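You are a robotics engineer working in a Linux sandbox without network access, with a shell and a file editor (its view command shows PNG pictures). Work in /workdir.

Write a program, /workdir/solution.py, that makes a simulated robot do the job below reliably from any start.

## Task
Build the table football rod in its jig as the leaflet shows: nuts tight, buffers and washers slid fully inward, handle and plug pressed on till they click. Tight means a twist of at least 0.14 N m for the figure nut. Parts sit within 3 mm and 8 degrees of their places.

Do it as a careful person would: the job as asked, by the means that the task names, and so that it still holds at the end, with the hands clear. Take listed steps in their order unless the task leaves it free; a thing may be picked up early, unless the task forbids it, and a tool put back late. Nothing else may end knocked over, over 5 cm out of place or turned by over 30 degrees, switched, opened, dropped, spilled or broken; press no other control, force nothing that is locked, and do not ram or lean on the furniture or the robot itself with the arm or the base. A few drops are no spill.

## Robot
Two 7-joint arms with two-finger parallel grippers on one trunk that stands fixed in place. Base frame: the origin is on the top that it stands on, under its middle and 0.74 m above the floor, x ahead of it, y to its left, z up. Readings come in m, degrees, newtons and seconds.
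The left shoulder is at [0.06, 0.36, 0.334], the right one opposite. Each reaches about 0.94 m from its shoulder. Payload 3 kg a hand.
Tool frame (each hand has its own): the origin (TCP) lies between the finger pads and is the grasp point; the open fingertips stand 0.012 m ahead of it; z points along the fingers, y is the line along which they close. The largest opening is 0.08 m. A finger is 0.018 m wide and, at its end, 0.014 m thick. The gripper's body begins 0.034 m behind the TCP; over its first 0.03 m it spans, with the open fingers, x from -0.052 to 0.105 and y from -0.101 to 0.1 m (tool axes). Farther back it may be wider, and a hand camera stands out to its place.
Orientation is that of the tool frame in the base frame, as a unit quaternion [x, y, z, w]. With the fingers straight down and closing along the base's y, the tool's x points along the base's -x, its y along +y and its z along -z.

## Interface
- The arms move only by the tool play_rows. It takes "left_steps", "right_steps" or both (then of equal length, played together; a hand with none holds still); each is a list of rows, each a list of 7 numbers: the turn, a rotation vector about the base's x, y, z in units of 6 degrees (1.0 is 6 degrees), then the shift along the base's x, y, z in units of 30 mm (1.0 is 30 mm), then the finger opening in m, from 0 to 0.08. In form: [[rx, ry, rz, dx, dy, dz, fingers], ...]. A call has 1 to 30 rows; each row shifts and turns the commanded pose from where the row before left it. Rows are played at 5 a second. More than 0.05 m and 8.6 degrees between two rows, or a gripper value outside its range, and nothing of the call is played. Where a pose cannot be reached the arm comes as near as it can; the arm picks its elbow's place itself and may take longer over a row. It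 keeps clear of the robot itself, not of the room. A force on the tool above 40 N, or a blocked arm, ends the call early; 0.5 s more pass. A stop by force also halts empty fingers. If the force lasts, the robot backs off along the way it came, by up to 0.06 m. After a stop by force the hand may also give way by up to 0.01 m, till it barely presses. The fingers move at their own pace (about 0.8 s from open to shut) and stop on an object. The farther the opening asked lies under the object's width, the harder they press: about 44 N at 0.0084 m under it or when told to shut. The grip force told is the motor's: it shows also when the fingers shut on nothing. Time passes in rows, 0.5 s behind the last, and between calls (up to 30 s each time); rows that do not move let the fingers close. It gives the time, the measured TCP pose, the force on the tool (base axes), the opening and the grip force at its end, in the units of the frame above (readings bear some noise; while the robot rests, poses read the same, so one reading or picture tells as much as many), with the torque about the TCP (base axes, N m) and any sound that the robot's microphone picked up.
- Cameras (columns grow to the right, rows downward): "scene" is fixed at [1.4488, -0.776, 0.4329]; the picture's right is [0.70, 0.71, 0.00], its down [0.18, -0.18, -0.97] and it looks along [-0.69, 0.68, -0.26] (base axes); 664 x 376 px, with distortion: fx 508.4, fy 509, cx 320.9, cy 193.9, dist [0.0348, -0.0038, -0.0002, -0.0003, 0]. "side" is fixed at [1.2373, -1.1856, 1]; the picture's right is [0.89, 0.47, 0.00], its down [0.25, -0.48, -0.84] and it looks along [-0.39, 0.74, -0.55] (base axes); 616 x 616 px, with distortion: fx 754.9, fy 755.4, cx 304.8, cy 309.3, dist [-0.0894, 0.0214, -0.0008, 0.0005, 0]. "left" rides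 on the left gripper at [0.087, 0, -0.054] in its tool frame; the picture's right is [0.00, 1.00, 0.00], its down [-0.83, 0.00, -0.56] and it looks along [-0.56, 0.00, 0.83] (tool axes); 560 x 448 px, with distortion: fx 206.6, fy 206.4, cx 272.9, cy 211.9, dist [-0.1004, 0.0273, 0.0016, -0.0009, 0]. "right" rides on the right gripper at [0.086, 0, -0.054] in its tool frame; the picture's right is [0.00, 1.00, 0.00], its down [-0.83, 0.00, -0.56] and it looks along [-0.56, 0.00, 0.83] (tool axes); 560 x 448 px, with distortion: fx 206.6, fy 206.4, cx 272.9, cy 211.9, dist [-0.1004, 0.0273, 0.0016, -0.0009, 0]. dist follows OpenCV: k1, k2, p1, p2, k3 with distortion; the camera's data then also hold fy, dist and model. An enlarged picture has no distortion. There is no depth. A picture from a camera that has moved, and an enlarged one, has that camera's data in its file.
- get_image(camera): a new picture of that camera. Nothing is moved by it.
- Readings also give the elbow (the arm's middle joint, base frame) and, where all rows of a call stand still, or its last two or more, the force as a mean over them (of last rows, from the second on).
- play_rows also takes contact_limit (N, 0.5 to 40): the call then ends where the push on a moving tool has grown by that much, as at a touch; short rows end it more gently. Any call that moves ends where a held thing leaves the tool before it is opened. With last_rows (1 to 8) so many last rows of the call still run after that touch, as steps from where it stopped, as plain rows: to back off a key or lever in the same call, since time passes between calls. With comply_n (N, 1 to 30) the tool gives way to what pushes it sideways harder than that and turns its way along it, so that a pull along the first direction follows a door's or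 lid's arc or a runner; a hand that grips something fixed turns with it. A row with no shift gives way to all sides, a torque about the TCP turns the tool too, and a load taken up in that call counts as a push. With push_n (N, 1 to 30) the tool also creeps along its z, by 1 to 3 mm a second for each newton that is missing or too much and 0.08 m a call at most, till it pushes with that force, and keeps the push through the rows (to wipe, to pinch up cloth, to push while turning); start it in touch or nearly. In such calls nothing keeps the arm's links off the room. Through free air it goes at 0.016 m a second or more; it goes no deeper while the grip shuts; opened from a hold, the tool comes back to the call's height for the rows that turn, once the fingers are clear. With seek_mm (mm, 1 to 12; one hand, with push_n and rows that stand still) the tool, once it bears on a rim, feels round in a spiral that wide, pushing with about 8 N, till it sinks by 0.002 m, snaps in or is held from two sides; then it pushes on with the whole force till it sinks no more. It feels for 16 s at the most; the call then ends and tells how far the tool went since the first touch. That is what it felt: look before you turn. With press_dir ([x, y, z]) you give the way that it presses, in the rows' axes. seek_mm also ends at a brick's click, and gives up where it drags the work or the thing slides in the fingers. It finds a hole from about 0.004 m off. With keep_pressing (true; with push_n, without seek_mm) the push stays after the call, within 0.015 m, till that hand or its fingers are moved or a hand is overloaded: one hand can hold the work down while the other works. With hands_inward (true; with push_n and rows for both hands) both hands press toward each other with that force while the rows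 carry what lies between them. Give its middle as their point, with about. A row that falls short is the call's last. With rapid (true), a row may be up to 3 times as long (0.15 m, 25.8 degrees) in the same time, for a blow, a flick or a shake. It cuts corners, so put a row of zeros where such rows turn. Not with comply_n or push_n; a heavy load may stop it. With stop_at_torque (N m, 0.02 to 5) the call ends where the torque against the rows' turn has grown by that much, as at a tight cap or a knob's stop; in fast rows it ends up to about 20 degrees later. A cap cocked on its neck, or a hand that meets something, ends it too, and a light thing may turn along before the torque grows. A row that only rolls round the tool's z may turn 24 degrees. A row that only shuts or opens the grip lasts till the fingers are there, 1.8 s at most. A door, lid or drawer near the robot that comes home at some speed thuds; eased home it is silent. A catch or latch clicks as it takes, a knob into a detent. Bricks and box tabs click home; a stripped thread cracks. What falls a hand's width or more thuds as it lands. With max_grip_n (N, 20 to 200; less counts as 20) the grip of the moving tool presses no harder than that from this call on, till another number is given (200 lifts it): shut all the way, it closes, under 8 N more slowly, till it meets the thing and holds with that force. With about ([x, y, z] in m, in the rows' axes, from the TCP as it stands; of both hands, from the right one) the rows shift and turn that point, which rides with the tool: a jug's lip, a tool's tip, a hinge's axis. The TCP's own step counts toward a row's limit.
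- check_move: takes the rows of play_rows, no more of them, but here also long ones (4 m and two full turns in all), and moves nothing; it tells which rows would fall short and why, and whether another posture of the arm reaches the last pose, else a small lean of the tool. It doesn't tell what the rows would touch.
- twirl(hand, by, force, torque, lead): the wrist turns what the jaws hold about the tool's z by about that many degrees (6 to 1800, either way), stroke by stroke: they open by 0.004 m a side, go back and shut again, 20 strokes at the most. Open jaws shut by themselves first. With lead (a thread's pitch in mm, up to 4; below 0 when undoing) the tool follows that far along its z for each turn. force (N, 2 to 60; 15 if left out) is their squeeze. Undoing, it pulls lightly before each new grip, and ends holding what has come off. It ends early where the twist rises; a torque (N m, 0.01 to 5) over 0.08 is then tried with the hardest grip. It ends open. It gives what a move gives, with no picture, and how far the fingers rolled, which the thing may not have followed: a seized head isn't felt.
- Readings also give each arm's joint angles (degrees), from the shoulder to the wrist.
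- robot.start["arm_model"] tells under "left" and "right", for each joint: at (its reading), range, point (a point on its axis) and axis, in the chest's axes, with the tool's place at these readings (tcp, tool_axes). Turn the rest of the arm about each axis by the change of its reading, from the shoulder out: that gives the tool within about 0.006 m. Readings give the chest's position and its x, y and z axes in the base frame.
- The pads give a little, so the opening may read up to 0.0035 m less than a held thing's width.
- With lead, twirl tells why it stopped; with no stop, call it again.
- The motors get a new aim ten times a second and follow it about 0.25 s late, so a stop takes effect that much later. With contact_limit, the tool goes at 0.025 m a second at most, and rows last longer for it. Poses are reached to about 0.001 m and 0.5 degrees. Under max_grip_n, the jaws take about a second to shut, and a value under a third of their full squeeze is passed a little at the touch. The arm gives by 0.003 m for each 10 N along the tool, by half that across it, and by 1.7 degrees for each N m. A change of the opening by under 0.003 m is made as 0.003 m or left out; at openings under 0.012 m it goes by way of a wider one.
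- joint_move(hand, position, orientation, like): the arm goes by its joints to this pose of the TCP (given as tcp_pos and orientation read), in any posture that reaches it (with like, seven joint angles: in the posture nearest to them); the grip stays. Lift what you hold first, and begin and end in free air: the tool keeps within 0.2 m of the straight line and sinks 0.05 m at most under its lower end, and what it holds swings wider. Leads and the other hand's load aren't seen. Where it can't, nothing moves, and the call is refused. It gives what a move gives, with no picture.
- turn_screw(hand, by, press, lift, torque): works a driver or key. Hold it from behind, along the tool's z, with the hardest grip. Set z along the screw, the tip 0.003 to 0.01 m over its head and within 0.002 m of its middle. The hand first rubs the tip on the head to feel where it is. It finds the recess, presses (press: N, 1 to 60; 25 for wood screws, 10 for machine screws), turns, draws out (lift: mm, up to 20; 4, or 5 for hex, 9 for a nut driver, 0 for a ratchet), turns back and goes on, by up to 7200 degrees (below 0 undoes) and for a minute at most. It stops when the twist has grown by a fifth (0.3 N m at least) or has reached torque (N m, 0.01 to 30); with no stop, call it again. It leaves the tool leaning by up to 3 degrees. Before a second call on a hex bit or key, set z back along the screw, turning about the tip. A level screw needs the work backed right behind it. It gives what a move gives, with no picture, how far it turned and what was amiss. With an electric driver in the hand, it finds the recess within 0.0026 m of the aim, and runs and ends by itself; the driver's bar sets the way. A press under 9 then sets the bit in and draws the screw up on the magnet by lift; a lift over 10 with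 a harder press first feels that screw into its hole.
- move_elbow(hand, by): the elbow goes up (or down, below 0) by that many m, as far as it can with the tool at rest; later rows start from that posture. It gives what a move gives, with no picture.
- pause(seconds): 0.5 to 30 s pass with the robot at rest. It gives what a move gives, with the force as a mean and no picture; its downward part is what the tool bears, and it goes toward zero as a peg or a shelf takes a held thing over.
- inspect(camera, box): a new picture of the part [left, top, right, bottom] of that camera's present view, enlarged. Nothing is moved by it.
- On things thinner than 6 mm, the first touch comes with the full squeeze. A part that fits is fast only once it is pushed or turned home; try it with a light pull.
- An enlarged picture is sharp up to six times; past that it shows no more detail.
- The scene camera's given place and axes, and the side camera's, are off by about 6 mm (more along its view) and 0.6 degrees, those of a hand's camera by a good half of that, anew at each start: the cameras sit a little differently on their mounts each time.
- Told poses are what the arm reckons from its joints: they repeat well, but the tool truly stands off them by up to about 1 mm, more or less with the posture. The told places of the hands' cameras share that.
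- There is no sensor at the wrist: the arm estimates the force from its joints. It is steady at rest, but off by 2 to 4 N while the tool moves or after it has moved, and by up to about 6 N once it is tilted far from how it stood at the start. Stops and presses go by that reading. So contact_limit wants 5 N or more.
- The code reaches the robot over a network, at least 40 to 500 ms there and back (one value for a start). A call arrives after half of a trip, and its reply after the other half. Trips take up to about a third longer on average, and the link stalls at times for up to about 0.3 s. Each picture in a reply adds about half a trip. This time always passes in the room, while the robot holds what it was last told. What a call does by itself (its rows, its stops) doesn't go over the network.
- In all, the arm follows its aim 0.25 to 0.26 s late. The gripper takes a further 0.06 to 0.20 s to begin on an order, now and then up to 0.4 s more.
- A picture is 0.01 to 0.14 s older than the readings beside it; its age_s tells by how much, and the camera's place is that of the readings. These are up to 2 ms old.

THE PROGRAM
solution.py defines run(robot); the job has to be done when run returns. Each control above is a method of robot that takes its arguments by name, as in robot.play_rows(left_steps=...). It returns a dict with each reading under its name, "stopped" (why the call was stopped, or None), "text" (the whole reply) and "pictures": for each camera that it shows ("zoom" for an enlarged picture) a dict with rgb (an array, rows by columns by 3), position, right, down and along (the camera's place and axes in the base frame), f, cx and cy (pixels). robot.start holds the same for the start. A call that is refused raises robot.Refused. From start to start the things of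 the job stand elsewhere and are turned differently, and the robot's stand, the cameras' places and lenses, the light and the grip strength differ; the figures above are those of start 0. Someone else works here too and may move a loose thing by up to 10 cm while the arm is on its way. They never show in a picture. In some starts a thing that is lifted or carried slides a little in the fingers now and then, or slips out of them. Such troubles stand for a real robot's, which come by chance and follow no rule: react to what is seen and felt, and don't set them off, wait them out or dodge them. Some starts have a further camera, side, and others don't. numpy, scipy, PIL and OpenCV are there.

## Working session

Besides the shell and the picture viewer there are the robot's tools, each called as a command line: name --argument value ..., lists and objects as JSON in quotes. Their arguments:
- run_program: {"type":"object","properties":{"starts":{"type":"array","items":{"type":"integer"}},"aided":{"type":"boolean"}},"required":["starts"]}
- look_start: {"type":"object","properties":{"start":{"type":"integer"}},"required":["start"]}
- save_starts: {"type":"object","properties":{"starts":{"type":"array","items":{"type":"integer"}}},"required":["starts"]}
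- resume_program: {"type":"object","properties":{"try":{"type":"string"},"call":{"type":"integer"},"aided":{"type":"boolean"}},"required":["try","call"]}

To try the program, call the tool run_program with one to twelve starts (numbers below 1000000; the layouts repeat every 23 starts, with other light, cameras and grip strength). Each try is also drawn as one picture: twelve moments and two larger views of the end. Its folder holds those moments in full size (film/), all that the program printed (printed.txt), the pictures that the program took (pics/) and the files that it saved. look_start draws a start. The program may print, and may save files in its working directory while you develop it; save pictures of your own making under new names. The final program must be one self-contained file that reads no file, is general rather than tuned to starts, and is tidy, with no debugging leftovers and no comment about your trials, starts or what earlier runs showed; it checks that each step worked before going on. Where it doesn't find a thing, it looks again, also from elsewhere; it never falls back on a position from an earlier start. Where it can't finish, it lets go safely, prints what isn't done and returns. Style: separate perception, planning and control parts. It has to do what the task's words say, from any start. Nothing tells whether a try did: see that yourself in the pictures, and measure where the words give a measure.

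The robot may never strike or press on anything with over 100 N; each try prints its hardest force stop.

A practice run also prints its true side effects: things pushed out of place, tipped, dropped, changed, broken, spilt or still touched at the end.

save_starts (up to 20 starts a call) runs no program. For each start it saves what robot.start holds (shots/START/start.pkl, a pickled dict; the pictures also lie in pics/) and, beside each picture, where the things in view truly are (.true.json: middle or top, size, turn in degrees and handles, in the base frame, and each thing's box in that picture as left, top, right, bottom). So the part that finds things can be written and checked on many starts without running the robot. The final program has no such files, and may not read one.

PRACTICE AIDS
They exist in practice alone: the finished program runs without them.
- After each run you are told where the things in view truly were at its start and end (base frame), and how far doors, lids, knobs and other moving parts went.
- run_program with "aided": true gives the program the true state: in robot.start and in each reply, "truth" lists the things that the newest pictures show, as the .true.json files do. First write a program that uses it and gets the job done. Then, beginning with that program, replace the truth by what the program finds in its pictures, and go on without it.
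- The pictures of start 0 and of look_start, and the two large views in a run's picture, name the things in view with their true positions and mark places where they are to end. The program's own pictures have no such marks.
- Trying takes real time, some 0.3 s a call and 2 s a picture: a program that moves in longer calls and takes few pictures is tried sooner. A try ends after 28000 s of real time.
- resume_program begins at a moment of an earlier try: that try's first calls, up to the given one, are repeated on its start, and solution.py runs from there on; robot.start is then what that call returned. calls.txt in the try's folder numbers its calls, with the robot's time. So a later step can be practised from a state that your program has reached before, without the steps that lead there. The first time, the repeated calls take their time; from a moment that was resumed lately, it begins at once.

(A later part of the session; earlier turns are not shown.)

```bash
cd /workdir; cat src/d_control.py
```

```text
# ============================================================================
# Control
# ============================================================================

ROW_SHIFT, ROW_TURN, ROW_GRID, ROWS_PER_CALL = 30 * MM, 6.0, 0.1 * MM, 30
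TRAVEL, CARRY, NEAR, CREEP = 40 * MM, 25 * MM, 5 * MM, 1 * MM
WIDE_OPEN = 80 * MM
WRIST_MIDDLE = -45.0
WRIST_BEHIND, WRIST_ASIDE, WRIST_REACH = 207 * MM, 88 * MM, 700 * MM
SWING_HEIGHT, LOWEST_SWING = 0.17, 0.1


@dataclass
class Load:
    """A held part: its pose in the tool frame, the grip on it and the pose from which it was taken."""
    kind: Kind
    pose: np.ndarray
    grip: Grip
    taken: np.ndarray


class Arm:
    """One arm with its hand camera. Keeps track of the commanded pose, from which the rows count."""

    def __init__(self, robot, name, readings):
        self.robot, self.name, self.readings = robot, name, readings
        self.side = 1 if name == "left" else -1
        self.aim, self.doubt = self.pose, 0.3
        self.opening, self.load, self.heard, self.failures = WIDE_OPEN, None, "", []
        self.lens = robot.start["pictures"][name]
        camera = np.eye(4)
        axes = np.c_[self.lens["right"], self.lens["down"], self.lens["along"]]
        camera[:3, :3], camera[:3, 3] = Rotation.from_matrix(axes).as_matrix(), self.lens["position"]
        self.mount = inverse(self.pose) @ camera
        self.shoulder = np.add(readings["chest position"], readings["arm_model"][name]["point"][0])

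    @property
    def pose(self):
        pose = shift(*self.readings[self.name + "_tcp_pos"])
        pose[:3, :3] = Rotation.from_quat(self.readings[self.name + "_orientation"]).as_matrix()
        return pose

    @property
    def gap(self):
        return self.readings[self.name + "_finger_gap"]

    @property
    def force(self):
        return np.array(self.readings[self.name + "_contact_force"])

    def bearing(self, tool):
        return bearing(origin(tool) - self.shoulder)

    def reaches(self, tool):
        x, y, z = apply(inverse(tool), self.shoulder)
        return np.hypot(np.hypot(x, y) - WRIST_ASIDE, z + WRIST_BEHIND) < WRIST_REACH

    def has_failed_at(self, tool):
        """Whether an earlier grip from about this tool pose came to nothing."""
        return any(is_near(tool, failure, 5 * MM, 10) for failure in self.failures)

    def wrist_turn(self, tool):
        """How far from the middle of its range the last joint stands at this tool pose, with the elbow up."""
        return wrapped(self.side * (tool_yaw(tool) - self.bearing(tool)) - WRIST_MIDDLE)

    def yaw(self, tool):
        """The tool's yaw, counted within the wrist's range."""
        return self.bearing(tool) + self.side * (self.wrist_turn(tool) + WRIST_MIDDLE)

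    def steps_to(self, goal, pace):
        """How many rows the way from the commanded pose to the goal takes."""
        gap = difference(goal, self.aim)
        swing = max(abs(self.yaw(goal) - self.yaw(self.aim)), length(gap[3:]))
        return int(max(1, np.ceil(length(gap[:3]) / pace), np.ceil(swing / min(7.5, 1.0 + 300 * pace))))

    def rows_through(self, poses):
        """Rows that lead the commanded pose through the poses."""
        rows = []
        for pose in poses:
            step = difference(pose, self.aim)
            step = np.r_[np.round(step[:3] / ROW_GRID) * ROW_GRID, np.round(step[3:], 2)]
            self.aim = shift(*(origin(self.aim) + step[:3])) @ turn(*step[3:]) @ shift(*-origin(self.aim)) @ self.aim
            rows.append([*(step[3:] / ROW_TURN).tolist(), *(step[:3] / ROW_SHIFT).tolist(), float(self.opening)])
        return rows

    def rows_to(self, goal, count):
        """Rows along a straight line, with the yaw going the way that the wrist allows."""
        start, yaws = self.aim, (self.yaw(self.aim), self.yaw(goal))
        leans = [turn(z=-yaw) @ shift(*-origin(pose)) @ pose for yaw, pose in zip(yaws, (start, goal))]
        lean_change = rotation_vector(leans[1] @ inverse(leans[0]))
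        return self.rows_through(
            shift(*((1 - t) * origin(start) + t * origin(goal))) @ turn(z=(1 - t) * yaws[0] + t * yaws[1])
            @ turn(*(t * lean_change)) @ leans[0] for t in np.arange(1, count + 1) / count)

    def still_rows(self, count):
        return [[0.0] * 6 + [float(self.opening)]] * count

    def note(self, reply):
        self.readings.update(reply)
        self.heard += str(reply.get("heard") or "")
        return reply

    def lose_aim(self):
        """After a stop the commanded pose is wherever the robot left it."""
        self.aim, self.doubt = self.pose, 25.0

    def play(self, rows, **limits):
        return play({self: rows}, **limits)

    def trust_reading(self):
        """At rest in free air the reading scatters about the commanded pose, so it tells where that is."""
        gain = self.doubt / (self.doubt + 1.0)
        step = gain * difference(self.pose, self.aim)
        self.aim = shift(*(origin(self.aim) + step[:3])) @ turn(*step[3:]) @ shift(*-origin(self.aim)) @ self.aim
        self.doubt = self.doubt * (1 - gain) + 0.02

    def move(self, *goals, pace=TRAVEL, settle=4):
        move({self: goals}, pace, settle)

    def rise(self, height, pace=TRAVEL):
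        """Goes straight up to that height. An arm that is wound up may fall short, once it is clear of the bench."""
        try:
            if self.aim[2, 3] < height - 2 * MM:
                self.move(at_height(self.aim, height), pace=pace, settle=0)
        except Trouble:
            if self.aim[2, 3] < LOWEST_SWING:
                raise

    def swing(self, goal):
        """Goes to the goal by the joints, into the posture with the elbow up."""
        self.rise(SWING_HEIGHT)
        posture = [-self.side * self.bearing(goal), 10, 0, 135, 0, 40, self.wrist_turn(goal) + WRIST_MIDDLE]
        reply = self.note(self.robot.joint_move(
            hand=self.name, position=origin(goal).tolist(), like=[float(angle) for angle in posture],
            orientation=Rotation.from_matrix(goal[:3, :3]).as_quat().tolist()))
        if reply["stopped"]:
            self.lose_aim()
            raise Trouble(f"a move was stopped: {reply['stopped']}")
        self.aim, self.doubt = goal, 1.0

    def travel(self, goal, height, pace=TRAVEL):
        """Goes to the goal by way of that height. Rows wind the arm up in time, so long empty ways go by the joints."""
        if not self.load and (length(origin(goal) - origin(self.aim)) > 0.2
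                              or abs(self.readings[self.name + "_joint angles"][2]) > 45):
            with contextlib.suppress(self.robot.Refused):
                self.swing(at_height(goal, max(goal[2, 3], SWING_HEIGHT)))
        over = [at_height(pose, height) for pose in (self.aim, goal) if pose[2, 3] < height - 2 * MM]
        self.move(*over, goal, pace=pace)

    def feel(self, goal, pace, limit):
        """Goes toward the goal till the push has grown by the limit; returns why it stopped, or None."""
        return play(rows_along({self: [goal]}, pace, 2), contact_limit=limit)

    def set_fingers(self, opening):
        self.opening = float(np.clip(opening, 0, WIDE_OPEN))
        self.play(self.still_rows(3))

    def holds(self, grip):
        squeezes = self.readings[self.name + "_finger_force"] > 1.5
        return squeezes and -4.5 * MM < self.gap - grip.width < 1.5 * MM + grip.slack

    def let_go(self, width):
        self.load = None
        self.set_fingers(width + 10 * MM)

    def press(self, way, travel, force):
        """Pushes on along the way in short steps, up to that force; returns whether something clicked."""
        self.heard, start, unloaded = "", self.aim, self.force
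        for distance in np.arange(1.5 * MM, travel, 1.5 * MM):
            stopped = play(rows_along({self: [moved(start, distance * way)]}, CREEP, 2))
            if self.clicked or stopped or (unloaded - self.force) @ way > force:
                break
        self.move(moved(self.aim, (origin(self.pose) - origin(self.aim)) @ way * way), pace=NEAR)
        return self.clicked

    @property
    def clicked(self):
        return "snap" in self.heard or "click" in self.heard

    def twirl(self, angle, torque):
        """Turns a nut down; returns whether the twist has reached the torque."""
        reply = self.note(self.robot.twirl(hand=self.name, by=float(np.clip(angle, 6, 1800)), force=40,
                                           torque=torque, lead=THREAD_PITCH / MM))
        self.opening = float(np.clip(self.gap, 0, WIDE_OPEN))
        self.lose_aim()
        return "torque asked" in (reply["stopped"] or "")

    def picture(self):
        picture = self.robot.get_image(camera=self.name)["pictures"][self.name]
        return View(picture, self.pose, self.mount, self.gap)

    def close_up(self, points, margin=8):
        """An enlarged picture of the part of the view in which the points lie."""
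        whole = View(self.lens, self.pose, self.mount, self.gap)
        pixels = whole.project(points)
        low = np.clip(pixels.min(axis=0) - margin, 0, whole.size - 24)
        high = np.clip(pixels.max(axis=0) + margin, low + 20, whole.size - 1)
        reply = self.robot.inspect(camera=self.name, box=[int(v) for v in (*low, *high)])
        return View(reply["pictures"]["zoom"], self.pose, self.mount, self.gap)


def rows_along(ways, pace, settle):
    """For each arm, rows through its goals; the arms keep in step."""
    rows = {arm: [] for arm in ways}
    for goals in zip(*ways.values()):
        count = max(arm.steps_to(goal, pace) for arm, goal in zip(ways, goals))
        for arm, goal in zip(ways, goals):
            rows[arm] += arm.rows_to(goal, count)
    return {arm: rows[arm] + arm.still_rows(settle) for arm in ways}


def play(rows, **limits):
    """Plays each arm's rows; returns why they were stopped, or None."""
    lead = next(iter(rows))
    for first in range(0, len(rows[lead]), ROWS_PER_CALL):
        steps = {arm.name + "_steps": rows[arm][first:first + ROWS_PER_CALL] for arm in rows}
        reply = lead.note(lead.robot.play_rows(**steps, **limits))
        if reply["stopped"]:
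            for arm in rows:
                arm.lose_aim()
            return reply["stopped"]
    return None


def move(ways, pace=TRAVEL, settle=4):
    """Moves each arm through free air along its goals."""
    stopped = play(rows_along(ways, pace, settle))
    if stopped:
        raise Trouble(f"a move was stopped: {stopped}")
    for arm in ways:
        if not is_near(arm.pose, arm.aim, 8 * MM, 3):
            arm.lose_aim()
            raise Trouble(f"the {arm.name} arm fell short of its goal")
        if settle:
            arm.trust_reading()
```

```bash
cd /workdir; sed -n 1,345p src/e_task.py
```

```text
# ============================================================================
# Task
# ============================================================================

# How far a part may be from where it is expected: along and about the base's x, y and z.
IN_JIG = (1.5 * MM, 1.5 * MM, 0.3 * MM, 0.1, 0.1, 1.0)
IN_SPACE = (1.5 * MM, 2 * MM, 1.5 * MM, 0.3, 0.1, 0.5)
UNSEATED = (2 * MM, 2 * MM, 2 * MM, 2.0, 2.0, 2.0)
ON_ROD = (0.7 * MM, 6 * MM, 0.3 * MM, 1.0, 0.1, 1.0)
ON_STUD = (0.5 * MM, 0.5 * MM, 4 * MM, 0.5, 0.5, 1.0)

# Spots from which the bench is surveyed: ahead of and to the left of the jig's middle.
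SURVEY_SPOTS = ((0.035, 0.255), (0.035, -0.185), (0.035, 0.05), (0.11, 0.38), (0.11, -0.3), (-0.05, 0.2), (-0.05, -0.2))
TOUCH = 6.0
NUT_TORQUES = (0.21, 0.16)


class Worker:
    """Looking and handling, with two arms at one bench."""

    def __init__(self, robot):
        readings = dict(robot.start)
        self.robot = robot
        self.right, self.left = self.arms = [Arm(robot, name, readings) for name in ("right", "left")]
        self.bench = None
        self.setbacks = (Trouble, robot.Refused, cv2.error, ValueError, LookupError)

    def arm_at(self, *poses):
        return self.left if sum(pose[1, 3] for pose in poses) > 0 else self.right

    def park(self, arm):
        rest = tool_down((0.45, 0.52 * arm.side, 0.28))
        if length(origin(arm.aim) - origin(rest)) > 0.02:
            arm.travel(rest, 0.16)

    def use(self, arm):
        """Gets the other arm out of this arm's way."""
        self.park(self.left if arm is self.right else self.right)
        return arm

    # ---- looking ----

    def close_up(self, arm, kind, pose, margin):
        points = apply(pose, kind.points)
        return arm.close_up(np.vstack([points + offset for offset in margin * np.vstack([np.eye(3), -np.eye(3)])]))

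    def measure(self, arm, kind, guess, spread, search=5 * MM, covers=(), views=()):
        """The pose of a part that is expected near the guess, from a close-up and any earlier views."""
        if arm.load and arm.load.kind is not ROD:
            covers = [*covers, Part(arm.load.kind, arm.pose @ arm.load.pose)]
        views = [*views, self.close_up(arm, kind, guess, search).behind(covers)]
        pose, share = fit_pose(views, [*kind.shape, *kind.stand], guess, spread, search)
        if share < 0.45:
            raise Trouble(f"the {kind.name} is not where it was expected")
        return pose

    def confirm(self, arm, part):
        """Renews a loose part's pose from over it, and in doubt from two sides; returns whether it lies as expected."""
        bench, kind, expected = self.bench, part.kind, part.pose
        view = self.close_up(arm, kind, expected, 8 * MM).behind(bench.neighbours(part) + bench.rods)
        part.pose, share = fit_lying([view], kind, expected, 8 * MM)
        if share > (0.45 if part.studied else 0.75):
            if kind is NUT:
                part.pose = right_way_round(view, kind, part.pose)
            return np.abs(apply(part.pose, kind.points) - apply(expected, kind.points)).max() < 3 * MM
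        self.study(part, expected)
        return False

    def study(self, part, expected):
        """Renews a loose part from two sides."""
        self.bench.loose.remove(part)
        seen = self.look_closer(Part(part.kind, expected))
        if seen is None:
            raise Trouble(f"the {part.kind.name} is not where it was expected")
        self.bench.loose.append(seen)

    def look_down(self, arm, yaw, target):
        height = self.bench.clear_height
        self.use(arm).travel(camera_over(arm, yaw, target, height), height, CARRY if arm.load else TRAVEL)

    def locate(self, arm, kind, guess):
        """The pose of a fitted part from two views, which also tell its height."""
        self.look_down(arm, -90 * arm.side, origin(guess) + (40 * MM, 0, 0))
        first = self.close_up(arm, kind, guess, 6 * MM)
        self.look_down(arm, -90 * arm.side, origin(guess) - (40 * MM, 0, 0))
        return self.measure(arm, kind, guess, IN_SPACE, views=[first])

    def look_at_load(self, arm):
        """Renews the held part's pose in the tool frame; returns its pose in the base frame."""
        load = arm.load
        if not arm.holds(load.grip):
            raise Trouble(f"the {load.kind.name} has slipped out of the fingers")
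        held = held_pose(self.close_up(arm, load.kind, arm.pose @ load.pose, 10 * MM), load.kind, load.pose)
        if held is None:
            raise Trouble(f"the {load.kind.name} does not show in the fingers as it should")
        load.pose = held
        return arm.pose @ held

    def calibrate_on_jig(self, arm):
        """Finds the outer nest on the arm's side, and by it how the arm's camera sits; returns the nest's place."""
        for x, y in ((0.49, 0.17), (0.55, 0.05), (0.45, 0.32)):
            self.use(arm).travel(survey_pose(arm, x, y * arm.side), 0.16)
            seen = Chart(arm.picture(), 0.01).sightings([NEST], 0.7)
            if len(seen) >= 2:
                nest, views = max(seen, key=lambda part: arm.side * part.pose[1, 3]).pose, []
                for pose in calibration_poses(arm, nest):
                    arm.move(pose)
                    views.append(arm.close_up(apply(nest, box((-38, 38), (-32, 32), (-22, 14)))))
                mount, nest, share = calibrate(views, nest)
                if share > 0.4:
                    arm.mount = mount
                    return origin(nest)
        raise Trouble("the jig was not found")

    def find_jig(self):
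        right, left = (self.calibrate_on_jig(arm) for arm in self.arms)
        if abs(length(left - right) - 2 * NEST_PITCH) > 4 * MM:
            raise Trouble("the nests do not stand as the jig's do")
        self.bench = Bench(levelled(through(right, left)))

    def chart(self, view, parts, cue=None):
        """The chart of a view, without the jig, what is fitted in it and these parts.

        Red and brass are telling colours: in search of one of them, only what has that colour is left out.
        """
        bench = self.bench
        parts = [part for part in bench.nests + bench.fitted + parts
                 if cue not in ("red", "brass") or part.kind.cue == cue]
        return Chart(view, bench.mat, [points for part in parts for points in part.outlines], bench.plate.outlines[0])

    def survey(self, ahead, aside):
        """Looks down on a strip of the bench and renews what is known of it; returns the view."""
        bench = self.bench
        x, y, _ = origin(bench.jig) + (ahead, aside, 0)
        arm = self.use(self.arm_at(shift(x, y)))
        arm.opening = WIDE_OPEN
        arm.travel(survey_pose(arm, x, y), bench.clear_height)
        view = arm.picture()

        def shown(parts, least):
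            for seen in parts:
                if abs(seen.pose[1, 3] - y) < 0.26:
                    close_up = self.close_up(arm, seen.kind, seen.pose, 14 * MM)
                    part = recognised(close_up, seen, bench.level_under(seen), least)
                    if part:
                        yield part

        bench.loose = [part for part in bench.loose if abs(part.pose[1, 3] - y) >= 0.26] + [*shown(bench.loose, 0.7)]
        if bench.lacks(ROD):
            bench.loose += itertools.islice(shown(self.chart(view, []).sightings([ROD]), 0.55), 1)
        for part in shown(self.chart(view, bench.loose).sightings([FRONT, HANDLE, PLUG, NUT, BUFFER, WASHER]), 0.55):
            bench.add_found(part)
        bench.note_ground(self.chart(view, bench.all_of(ROD)), y)
        return view

    def look_closer(self, seen):
        """The part, however it lies, that shows from two sides near a sighting; or None."""
        bench, arm, views = self.bench, self.use(self.arm_at(seen.pose)), []
        for yaw in (0, -90 * arm.side):
            arm.travel(viewpoint(arm.mount, seen.middle, yaw, 25, 0.2), bench.clear_height)
            views.append(self.close_up(arm, seen.kind, seen.pose, 38 * MM).behind(bench.rods))
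        return found_astray(views, seen, bench.mat, bench.known)

    def clues(self, kind, views):
        """Where a missing part may be: at faint sightings in the views, and under where it left the hand."""
        for view in views:
            yield from self.chart(view, self.bench.loose, kind.cue).sightings([kind], 0.25)[:2]
        if kind in self.bench.fallen:
            yield Part(kind, at_height(self.bench.fallen[kind], self.bench.mat + 25 * MM))

    def survey_bench(self):
        """Surveys both halves of the bench and, while a part is missing, looks closer and from more spots."""
        bench, views = self.bench, [self.survey(*SURVEY_SPOTS[0])]
        for spot in SURVEY_SPOTS[1:]:
            views.append(self.survey(*spot))
            for kind in [kind for kind in COUNTS if kind is not ROD]:
                clues = self.clues(kind, views)
                while bench.lacks(kind) and (seen := next(clues, None)):
                    bench.add_found(self.look_closer(seen))
            if not any(map(bench.lacks, COUNTS)):
                return
            views = []

    def loose_parts(self, kind):
        if not self.bench.all_of(kind):
            raise Trouble(f"no {kind.name} was found")
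        return self.bench.all_of(kind)

    # ---- handling ----

    def hover(self, tool):
        """The pose over a tool pose at the bench from which the hand looks before it goes down."""
        return at_height(tool, max(self.bench.mat + 55 * MM, tool[2, 3] + 35 * MM))

    def take(self, arm, part, grip, tool, opening, out):
        """Grips a loose part and lifts it off; returns False instead where it lies otherwise than was planned for."""
        bench, kind, expected = self.bench, part.kind, part.pose
        arm.opening = opening
        try:
            self.use(arm).travel(self.hover(tool), bench.clear_height)
            if not self.confirm(arm, part):
                return False
            tool = part.pose @ inverse(expected) @ tool
            self.grasp(arm, kind, grip, tool)
        except Trouble:
            arm.failures.append(tool)
            raise
        bench.loose.remove(part)
        pose = spun_toward(kind, part.pose, -tool[:3, 2])
        arm.load, arm.heard = Load(kind, inverse(tool) @ pose, grip, moved(pose, out)), ""
        free = moved(tool, out)
        arm.move(raised(tool, MM), raised(free, MM), raised(free, 15 * MM), pace=3 * MM, settle=0)
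        return True

    def grasp(self, arm, kind, grip, tool):
        arm.move(raised(self.hover(tool), -7 * MM), pace=NEAR, settle=0)
        stopped, short = arm.feel(tool, 3 * MM, TOUCH + 2), arm.pose[2, 3] - tool[2, 3]
        if stopped and short > 2 * MM:
            raise Trouble(f"the fingers met something on the way to the {kind.name}")
        if short > 0.8 * MM:
            arm.move(raised(tool, short + 0.3 * MM), pace=CREEP, settle=0)
        arm.set_fingers(grip.width - grip.squeeze)
        if not arm.holds(grip):
            raise Trouble(f"the fingers missed the {kind.name}")

    def fetch(self, kind, seat, arm=None, keyed=True):
        """Takes a loose part of that kind for the seat; returns the arm that holds it."""
        bench, grips, later = self.bench, fitting_grips(kind), seat if keyed else None
        for _ in range(14):
            parts = in_turn(bench, self.loose_parts(kind), arm.side if arm else -1)
            parts = parts[:1] if arm or bench.lies_on_something(parts[0]) else parts
            for part in parts:
                hand = arm or self.arm_at(part.pose, seat)
                way = way_to_take(bench, hand, part, grips, later)
                if way:
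                    break
            if way:
                if self.take(hand, part, *way):
                    return hand
            elif not parts[0].studied:
                self.study(parts[0], parts[0].pose)
            elif not (self.set_aside(parts + bench.neighbours(parts[0])) or self.drag_out(parts[0])):
                break
        raise Trouble(f"no {kind.name} can be gripped")

    def set_aside(self, parts):
        """Sets out to lay one of the parts where the hand can take it for fitting; returns whether there is a way."""
        for part in parts:
            arm = self.arm_at(part.pose)
            way = way_to_take(self.bench, arm, part, shifting_grips(part.kind))
            if way:
                if self.take(arm, part, *way):
                    self.lay_down(arm, free_place(self.bench, arm))
                return True
        return False

    def drag_out(self, part):
        """Draws a part that cannot be gripped into more room, with a fingertip; returns whether there is a way."""
        bench, arm = self.bench, self.arm_at(part.pose)
        way = way_to_drag(bench, arm, part)
        if way:
            tool, by = way
            arm.opening = WIDE_OPEN
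            arm.failures.append(tool)
            self.use(arm).travel(self.hover(tool), bench.clear_height)
            arm.feel(raised(tool, -4 * MM), 2 * MM, TOUCH)
            if arm.pose[2, 3] < tool[2, 3] + 2 * MM:
                arm.move(raised(arm.aim, -1.5 * MM), pace=CREEP, settle=0)
                arm.feel(moved(arm.aim, by), 2 * MM, 3 * TOUCH)
            arm.move(self.hover(arm.aim), pace=NEAR)
            self.study(part, moved(part.pose, by / 2))
        return bool(way)

    def lay_down(self, arm, place):
        """Lays the held part at that place or, without one, back where it was taken."""
        bench, load = self.bench, arm.load
        place = load.taken if place is None else place
        tool = release_pose(load, place)
        arm.travel(self.hover(tool), bench.clear_height + max(0, tool[2, 3] - bench.mat - 15 * MM), CARRY)
        with contextlib.suppress(Trouble):
            self.look_at_load(arm)
        tool = release_pose(load, place)
        arm.move(raised(tool, 20 * MM), pace=NEAR, settle=0)
        arm.feel(tool, 2 * MM, TOUCH)
        arm.let_go(max(load.grip.width, arm.gap))
        arm.move(drawn_back(arm.aim), self.hover(drawn_back(arm.aim)), pace=NEAR)
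        bench.loose.append(Part(load.kind, place))
        self.confirm(arm, bench.loose[-1])

    def tool_for(self, arm, pose):
        """The tool pose that gives the held part this pose."""
        tool = pose @ inverse(arm.load.pose)
        if lean(tool) > 20 + length(arm.load.grip.slant):
            raise Trouble(f"the {arm.load.kind.name} has swung too far in the fingers")
        return tool

    def insert(self, arm, entry, way, depth, step):
        """Leads the held part along the way through the entry pose and that much deeper.

        Where it meets something it tries again beside, step by step. Returns the offset that worked.
        """
        start = self.tool_for(arm, moved(entry, -6 * MM * way))
        arm.travel(at_height(start, self.bench.clear_height), self.bench.clear_height, CARRY)
        if arm.feel(start, NEAR, 2.5 * TOUCH):
            raise Trouble(f"something lies in the way of the {arm.load.kind.name}")
        for aside in search_pattern(way, step):
            self.look_at_load(arm)
            start = self.tool_for(arm, moved(entry, aside - 4 * MM * way))
            arm.move(start, pace=NEAR)
            arm.feel(moved(start, (depth + 4 * MM) * way), CREEP, TOUCH)
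            with contextlib.suppress(Trouble):
                if (origin(self.look_at_load(arm)) - origin(entry)) @ way > depth - 2 * MM:
                    return aside
            arm.move(moved(start, -2 * MM * way), pace=2 * MM)
        raise Trouble(f"the {arm.load.kind.name} does not go on")

    def leave(self, arm, kind, pose):
        """Lets go of a part that has been put on, and rises off it."""
        self.bench.fitted.append(Part(kind, pose))
        arm.let_go(arm.load.grip.width)
        arm.move(raised(arm.aim, 35 * MM), pace=2 * NEAR)

    def get_behind(self, arm, face, opening):
        """Puts the fingers on the rod's axis just outside of that face, ready to push it."""
        arm.opening = opening + (14 * MM if opening else 0)
        tool = tool_down(apply(face, (0, FINGER_EDGE + 5 * MM, 3 * MM)), heading(face) - 90)
        self.use(arm).travel(raised(tool, 28 * MM), self.bench.clear_height)
        if arm.feel(tool, 3 * MM, TOUCH + 2):
            raise Trouble("the fingers met something beside the rod")
        arm.set_fingers(opening)

    def put_down(self):
        """Lays back what is still held and lifts the hands clear."""
        if all(arm.load for arm in self.arms):
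            for arm in self.arms:
                self.catch_rod(arm)
            self.lay_rod_back()
        for arm in self.arms:
            with contextlib.suppress(Trouble):
                if arm.load and arm.holds(arm.load.grip):
                    self.lay_down(arm, None if tilt(arm.load.taken) < 5 else free_place(self.bench, arm))
        self.lift_hands()
```

```bash
cd /workdir; sed -n 346,680p src/e_task.py
```

```text
    def recover(self):
        self.put_down()
        if self.bench:
            self.survey_bench()

    def catch_rod(self, arm):
        """If the rod has dropped out of this hand, gropes for it downward till it lies well between the pads."""
        grip, lowest = arm.load.grip, self.bench.mat + 14 * MM
        catches, touched = 2 if arm.holds(grip) else 0, False
        while catches < 2 and not touched and arm.aim[2, 3] > lowest + MM:
            arm.set_fingers(44 * MM)
            touched = arm.feel(at_height(arm.aim, max(arm.aim[2, 3] - 7 * MM, lowest)), 3 * MM, TOUCH + 2)
            arm.set_fingers(grip.width - grip.squeeze)
            catches += arm.holds(grip)

    def lay_rod_back(self):
        height = max(arm.aim[2, 3] for arm in self.arms) + 35 * MM
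        tools = {arm: arm.load.taken @ inverse(arm.load.pose) for arm in self.arms}
        move({arm: [at_height(arm.aim, height), at_height(tool, height), raised(tool, 20 * MM)]
              for arm, tool in tools.items()}, 2 * NEAR)
        play(rows_along({arm: [tool] for arm, tool in tools.items()}, 2 * MM, 2), contact_limit=TOUCH)
        self.let_rod_go()

    def let_rod_go(self):
        for arm in self.arms:
            arm.load, arm.opening = None, 30 * MM
        play({arm: arm.still_rows(3) for arm in self.arms})
        move({arm: [raised(arm.aim, 45 * MM)] for arm in self.arms}, 2 * NEAR)

    def lift_hands(self):
        for arm in self.arms:
            if arm.load:
                self.bench.fallen[arm.load.kind], arm.load = arm.pose @ arm.load.pose, None
            if arm.aim[2, 3] < 0.12:
                arm.let_go(arm.gap)
                arm.rise(0.12, 2 * NEAR)


class Job(Worker):
    """The leaflet's steps."""

    def steps(self):
        sides = ((-1, "right"), (1, "left"))
        steps = [("finding the jig", self.find_jig), ("finding the parts", self.survey_bench)]
        steps += [(f"figure back {k + 1}", partial(self.fit_back, k)) for k in range(3)]
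        steps += [("rod", self.fit_rod)]
        steps += [(f"figure front {k + 1}", partial(self.fit_front, k)) for k in range(3)]
        for k in range(3):
            steps += [(f"nut {k + 1}", partial(self.put_nut_on, k)),
                      (f"tightening nut {k + 1}", partial(self.tighten, k))]
        for kind, (side, name) in itertools.product((BUFFER, WASHER), sides):
            steps += [(f"{name} {kind.name}", partial(self.put_ring_on, kind, side)),
                      (f"sliding the {name} {kind.name} in", partial(self.slide_in, kind, side))]
        steps += [("handle", self.put_handle_on), ("pressing the handle on", partial(self.press_home, HANDLE)),
                  ("plug", self.put_plug_in), ("pressing the plug in", partial(self.press_home, PLUG))]
        return steps + [(f"checking the {name} rings", partial(self.slide_in, WASHER, side)) for side, name in sides]

    def attempt(self, name, step, tries=6):
        """Does a step; after a setback it is done anew, unless its part has been put on already."""
        before = self.progress
        for setbacks in range(tries):
            try:
                if setbacks:
                    self.recover()
                if self.progress == before:
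                    step()
                return True
            except self.setbacks as trouble:
                print(f"{name}: {trouble}")
        return False

    @property
    def progress(self):
        return len(self.bench.fitted) if self.bench else 0

    def do(self):
        steps = self.steps()
        while steps and self.attempt(*steps[0]):
            steps.pop(0)
        for leave_off in (self.put_down, self.lift_hands, *(partial(self.park, arm) for arm in self.arms)):
            with contextlib.suppress(*self.setbacks):
                leave_off()
        print("Not done: " + ", ".join(name for name, _ in steps) if steps else "The rod is built.")

    # ---- figures and rod ----

    def make_way(self):
        """Moves aside the fronts that could not be gripped any more once the rod and the figures lie in the jig."""
        bench = self.bench
        for _ in range(15):
            relief = bench.relief_with_figures(bench.all_of(FRONT, BACK))
            hindered = [part for part in bench.all_of(FRONT) if not any(ways_in(
                relief, self.arm_at(part.pose), fitting_grips(FRONT), part.pose, bench.seat(1)))]
            if not self.set_aside(hindered):
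                return

    def check_seated(self, arm, shape):
        """Checks the figure half that was put in last. If it does not sit, it counts as a loose part again."""
        part, seen = self.bench.fitted.pop(), None
        with contextlib.suppress(Trouble):
            seen = Part(part.kind, self.measure(arm, shape, part.pose, UNSEATED))
        if not part.is_seated_as(seen):
            seen = self.look_closer(part)
        if not part.is_seated_as(seen):
            self.bench.add_found(seen)
            raise Trouble(f"the {part.kind.name} does not sit in its place")
        self.bench.fitted.append(part)

    def fit_back(self, k):
        bench = self.bench
        if k == 2:
            self.make_way()
        arm = self.fetch(BACK, bench.seat(k))
        self.look_down(arm, tool_yaw(bench.seat(k) @ inverse(arm.load.pose)), origin(bench.seat(k)))
        seat = self.measure(arm, NEST, bench.nests[k].pose, IN_JIG) @ SEAT_IN_NEST
        self.insert(arm, raised(seat, 7 * MM), DOWN, 7.5 * MM, 1.2 * MM)
        self.leave(arm, BACK, seat)
        self.check_seated(arm, BACK)

    def fit_front(self, k):
        bench = self.bench
        arm = self.fetch(FRONT, bench.seat(k))
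        self.look_down(arm, tool_yaw(bench.seat(k) @ inverse(arm.load.pose)), origin(bench.seat(k)))
        seat = self.measure(arm, BACK, bench.seat(k), IN_JIG, covers=[Part(ROD_PIECE, bench.seat(k))])
        self.insert(arm, raised(seat, STUD_TIP), DOWN, 7 * MM, 0.8 * MM)
        arm.feel(self.tool_for(arm, raised(seat, -0.5 * MM)), 2 * MM, TOUCH)
        self.leave(arm, FRONT, seat)
        self.check_seated(arm, FIGURE)

    def see_hole(self, arm, guess):
        mouth = cross_hole(arm.close_up(apply(guess, box((-14, 14), (-14, 14), (6, 7)))), guess)
        if mouth is None:
            raise Trouble("a hole of the rod does not show")
        return mouth

    def take_rod(self):
        """Grips the rod with both hands, each so that its camera looks down on an outer hole."""
        bench, grip = self.bench, GRIPS[ROD]
        part = self.loose_parts(ROD)[0]
        rod = levelled(part.pose @ inverse(BAND_FROM_MIDDLE_HOLE))

        def tools(height):
            return {arm: [tool_down(apply(rod, (0, arm.side * (NEST_PITCH + 76 * MM), 3 * MM + height)),
                                    heading(rod) + 90 * arm.side)] for arm in self.arms}

        for arm, (tool,) in tools(40 * MM).items():
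            arm.opening = 30 * MM
            arm.travel(at_height(tool, 0.16), 0.16)
        move(tools(40 * MM))
        mouths = [self.see_hole(arm, rod @ shift(y=arm.side * NEST_PITCH)) for arm in self.arms]
        if abs(length(mouths[1] - mouths[0]) - 2 * NEST_PITCH) > 3 * MM:
            raise Trouble("the rod's holes do not show where they belong")
        rod = at_height(through(*mouths), rod[2, 3])
        move(tools(25 * MM), NEAR, settle=0)
        if play(rows_along(tools(0), 3 * MM, 2), contact_limit=TOUCH + 2):
            raise Trouble("the fingers met something on the way to the rod")
        for arm in self.arms:
            arm.opening = grip.width - grip.squeeze
        play({arm: arm.still_rows(3) for arm in self.arms})
        if not all(arm.holds(grip) for arm in self.arms):
            raise Trouble("the fingers missed the rod")
        bench.loose.remove(part)
        for arm in self.arms:
            arm.load = Load(ROD, inverse(arm.pose) @ rod, grip, rod)
        move(tools(20 * MM), NEAR, settle=0)

    def look_at_rod(self):
        """Renews the held rod's pose from the places of the two holes; returns it."""
        if not all(arm.holds(arm.load.grip) for arm in self.arms):
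            raise Trouble("the rod has slipped out of the fingers")
        known = self.right.pose @ self.right.load.pose
        rod = through(*(apply(arm.pose, (0, 0, 3 * MM)) for arm in self.arms))
        offset = apply(inverse(rod), origin(known))[1]
        rod = rod @ shift(y=offset) @ turn(y=rotation_vector(inverse(rod) @ known)[1])
        holes = [rod @ shift(y=arm.side * NEST_PITCH) for arm in self.arms]
        misses = [apply(inverse(hole), self.see_hole(arm, hole)) for arm, hole in zip(self.arms, holes)]
        aside = np.mean(misses, axis=0)[0]
        roll = rotation_vector(inverse(through(*map(origin, holes))) @ rod)[1]
        roll += np.degrees(np.arctan(aside / (6.8 * MM)))
        rod = through(*(apply(hole, (x - aside, y, 0)) for hole, (x, y, _) in zip(holes, misses))) @ turn(y=roll)
        for arm in self.arms:
            arm.load.pose = inverse(arm.pose) @ rod
        return rod

    def fit_rod(self):
        bench = self.bench

        def holding(rod):
            return {arm: [rod @ inverse(arm.load.pose)] for arm in self.arms}

        self.make_way()
        self.take_rod()
        seat, hover = bench.seat(1), STUD_TIP + 12 * MM
        move(holding(at_height(self.right.load.taken, seat[2, 3] + hover + 6 * MM)), 2 * NEAR, settle=0)
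        move(holding(raised(seat, hover + 6 * MM)), 2 * NEAR)
        for aside in search_pattern(DOWN, 0.7 * MM):
            for _ in range(4):
                rod = self.look_at_rod()
                seat = through(*(origin(self.measure(arm, BACK, bench.seat(1 + arm.side), IN_JIG, covers=[
                    Part(ROD_PIECE, rod @ shift(y=arm.side * NEST_PITCH))])) for arm in self.arms))
                miss = difference(rod, moved(raised(seat, hover), aside))
                if length(miss[:2]) < 0.5 * MM and abs(miss[2]) < 2 * MM and abs(miss[4]) < 2 and abs(miss[5]) < 0.15:
                    break
                move(holding(moved(raised(seat, hover), aside)), NEAR)
            if not play(rows_along(holding(moved(raised(seat, 20 * MM), aside)), CREEP, 2), contact_limit=TOUCH + 1):
                play(rows_along(holding(raised(seat, -0.5 * MM)), 2 * MM, 2), contact_limit=TOUCH + 1)
                if all((arm.pose @ arm.load.pose)[2, 3] < seat[2, 3] + 2.5 * MM for arm in self.arms):
                    self.let_rod_go()
                    bench.fitted.append(Part(ROD, seat @ BAND_FROM_MIDDLE_HOLE))
                    return
            move(holding(moved(raised(seat, hover), aside)), 2 * MM)
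        raise Trouble("the rod does not go over the studs")

    # ---- nuts ----

    def put_nut_on(self, k):
        bench = self.bench
        arm = self.fetch(NUT, bench.seat(k), keyed=False)
        yaw = -90 * arm.side
        self.look_down(arm, yaw, origin(bench.seat(k)))
        seat = self.measure(arm, FIGURE, bench.seat(k), IN_JIG)
        entry = shift(*origin(seat)) @ shift(z=STUD_TIP) @ turn(z=heading(arm.pose @ arm.load.pose))
        self.insert(arm, entry, DOWN, 4.7 * MM, 0.8 * MM)
        bench.fitted.append(Part(NUT, raised(seat, HALF_THICKNESS)))
        arm.let_go(arm.load.grip.width)

    def tighten(self, k):
        """Turns the nut down till it sits on the figure and the twist has reached the torque twice in a row."""
        bench, grip = self.bench, GRIPS[NUT]
        seat = shift(*origin(bench.seat(k))) @ shift(z=HALF_THICKNESS)
        arm = self.use(min(self.arms, key=lambda arm: length(origin(arm.aim) - origin(seat))))
        nut, tight, slips = raised(seat, 4 * MM), 0, 0
        if length(origin(arm.aim) - origin(nut)) > 25 * MM:
            arm.opening = grip.width + 12 * MM
            arm.travel(tool_down(origin(nut) + (0, 0, 25 * MM), -90 * arm.side), bench.clear_height)
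        for _ in range(10):
            nut = self.measure(arm, NUT, nut, ON_STUD)
            left = nut[2, 3] - seat[2, 3]
            if tight >= 2 and left < (0.3 + 0.35 * tight) * MM:
                arm.move(raised(arm.aim, 30 * MM), pace=2 * NEAR)
                return
            arm.move(tool_down(origin(nut) + (0, 0, 15.5 * MM), tool_yaw(arm.aim)), pace=2 * MM)
            reached = arm.twirl(360 * max(left, 0) / THREAD_PITCH + 240, NUT_TORQUES[0 if slips < 2 else 1])
            tight, slips = tight + 1 if reached else 0, slips + (not reached and left < 0.4 * MM)
        raise Trouble("the nut does not get tight")

    # ---- what goes on the rod's ends ----

    def rod_end(self, arm):
        """The pose of the rod's end on the arm's side, with y outward."""
        bench, side = self.bench, arm.side
        figure = origin(self.locate(arm, FIGURE, bench.seat(1 + side)))
        end = bench.outward(side, ROD_ENDS[side])
        if side < 0:
            return moved(end, figure - origin(bench.seat(0)))
        band = origin(self.locate(arm, ROD, bench.seat(1) @ BAND_FROM_MIDDLE_HOLE))
        return moved(through(figure, band), (figure - band) / 2) @ shift(y=ROD_ENDS[side] - NEST_PITCH)

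    def put_ring_on(self, kind, side):
        arm, seat = self.arm_at(shift(y=side)), self.bench.ring_seat(kind, side)
        end = self.rod_end(arm)
        self.fetch(kind, end, arm, keyed=False)
        if arm.load.pose[0, 1] < 0:
            arm.load.pose, arm.load.taken = (pose @ turn(z=180) for pose in (arm.load.pose, arm.load.taken))
        self.insert(arm, end @ shift(y=HALF_LENGTHS[kind]), -end[:3, 1], 8 * MM, 1.2 * MM)
        overhang = -apply(inverse(arm.load.pose), FINGER_POINTS)[:, 1].min() - HALF_LENGTHS[kind]
        stand_off = max(0, overhang + 1.3 * MM)
        goal = end @ shift(y=apply(inverse(end), origin(seat))[1] + stand_off)
        arm.feel(self.tool_for(arm, goal), NEAR, TOUCH + 2)
        self.leave(arm, kind, arm.pose @ arm.load.pose)

    def slide_in(self, kind, side):
        """Pushes a ring inward, with the fingers astride the rod, till it is seen at its seat."""
        arm, seat = self.arm_at(shift(y=side)), self.bench.ring_seat(kind, side)
        ring = next(part for part in self.bench.fitted if part.kind is kind and side * part.pose[1, 3] > 0)
        for pushes in range(4):
            guess = seat @ shift(y=apply(inverse(seat), origin(ring.pose))[1], z=-0.6 * MM)
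            self.look_down(arm, -90 * side, origin(guess))
            ring.pose = self.measure(arm, kind, guess, ON_ROD, 8 * MM, [Part(ROD_PIECE, guess)])
            across, short, _ = apply(inverse(seat), origin(ring.pose))
            if short < (1.1 + 0.3 * pushes) * MM:
                return
            self.get_behind(arm, seat @ shift(across, short + HALF_LENGTHS[kind]), 18 * MM)
            arm.feel(moved(arm.aim, -(short + 5 * MM) * seat[:3, 1]), 2 * MM, TOUCH)
            arm.move(moved(arm.aim, 4 * MM * seat[:3, 1]), pace=2 * MM, settle=0)
            arm.move(raised(arm.aim, 30 * MM), pace=NEAR, settle=0)
            ring.pose = seat
        raise Trouble(f"the {kind.name} does not slide fully in")

    def put_handle_on(self):
        arm = self.left
        end = self.rod_end(arm)
        entry, way = end @ shift(y=HALF_LENGTHS[HANDLE]), -end[:3, 1]
        self.fetch(HANDLE, entry, arm)
        self.insert(arm, entry, way, 8 * MM, 1.2 * MM)
        arm.feel(self.tool_for(arm, moved(entry, (HANDLE_BORE - 2 * MM) * way)), 2 * MM, TOUCH + 2)
        self.press_in_grip(arm, way)

    def put_plug_in(self):
        arm = self.left
        handle = next(part for part in self.bench.fitted if part.kind is HANDLE)
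        handle.pose = self.locate(arm, HANDLE, handle.pose)
        entry, way = handle.pose @ shift(y=HALF_LENGTHS[HANDLE] + SPIGOT), -handle.pose[:3, 1]
        self.fetch(PLUG, entry, arm)
        self.insert(arm, entry, way, 6 * MM, 1.2 * MM)
        self.press_in_grip(arm, way)

    def press_in_grip(self, arm, way):
        """Presses the held part home, as hard as a grip can be trusted to, and lets go of it."""
        arm.press(way, 16 * MM, 16)
        pose = arm.pose @ arm.load.pose
        self.leave(arm, arm.load.kind, self.bench.outward(1, apply(inverse(self.bench.seat(1)), origin(pose))[1]))

    def press_home(self, kind):
        """Unless the part has clicked in the grip, pushes on its end with the shut fingers till it does."""
        arm = self.left
        part = next(part for part in self.bench.fitted if part.kind is kind)
        if not arm.clicked:
            part.pose = self.locate(arm, kind, part.pose)
            self.get_behind(arm, part.pose @ shift(y=kind.points[:, 1].max()), 0.0)
            arm.feel(moved(arm.aim, -4 * MM * part.pose[:3, 1]), CREEP, TOUCH)
            clicked = arm.press(-part.pose[:3, 1], 26 * MM, 32)
            arm.move(moved(arm.aim, 6 * MM * part.pose[:3, 1]), pace=2 * MM)
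            arm.move(raised(arm.aim, 35 * MM), pace=2 * NEAR)
            if not clicked:
                raise Trouble(f"the {kind.name} has not clicked")


def run(robot):
    Job(robot).do()
```

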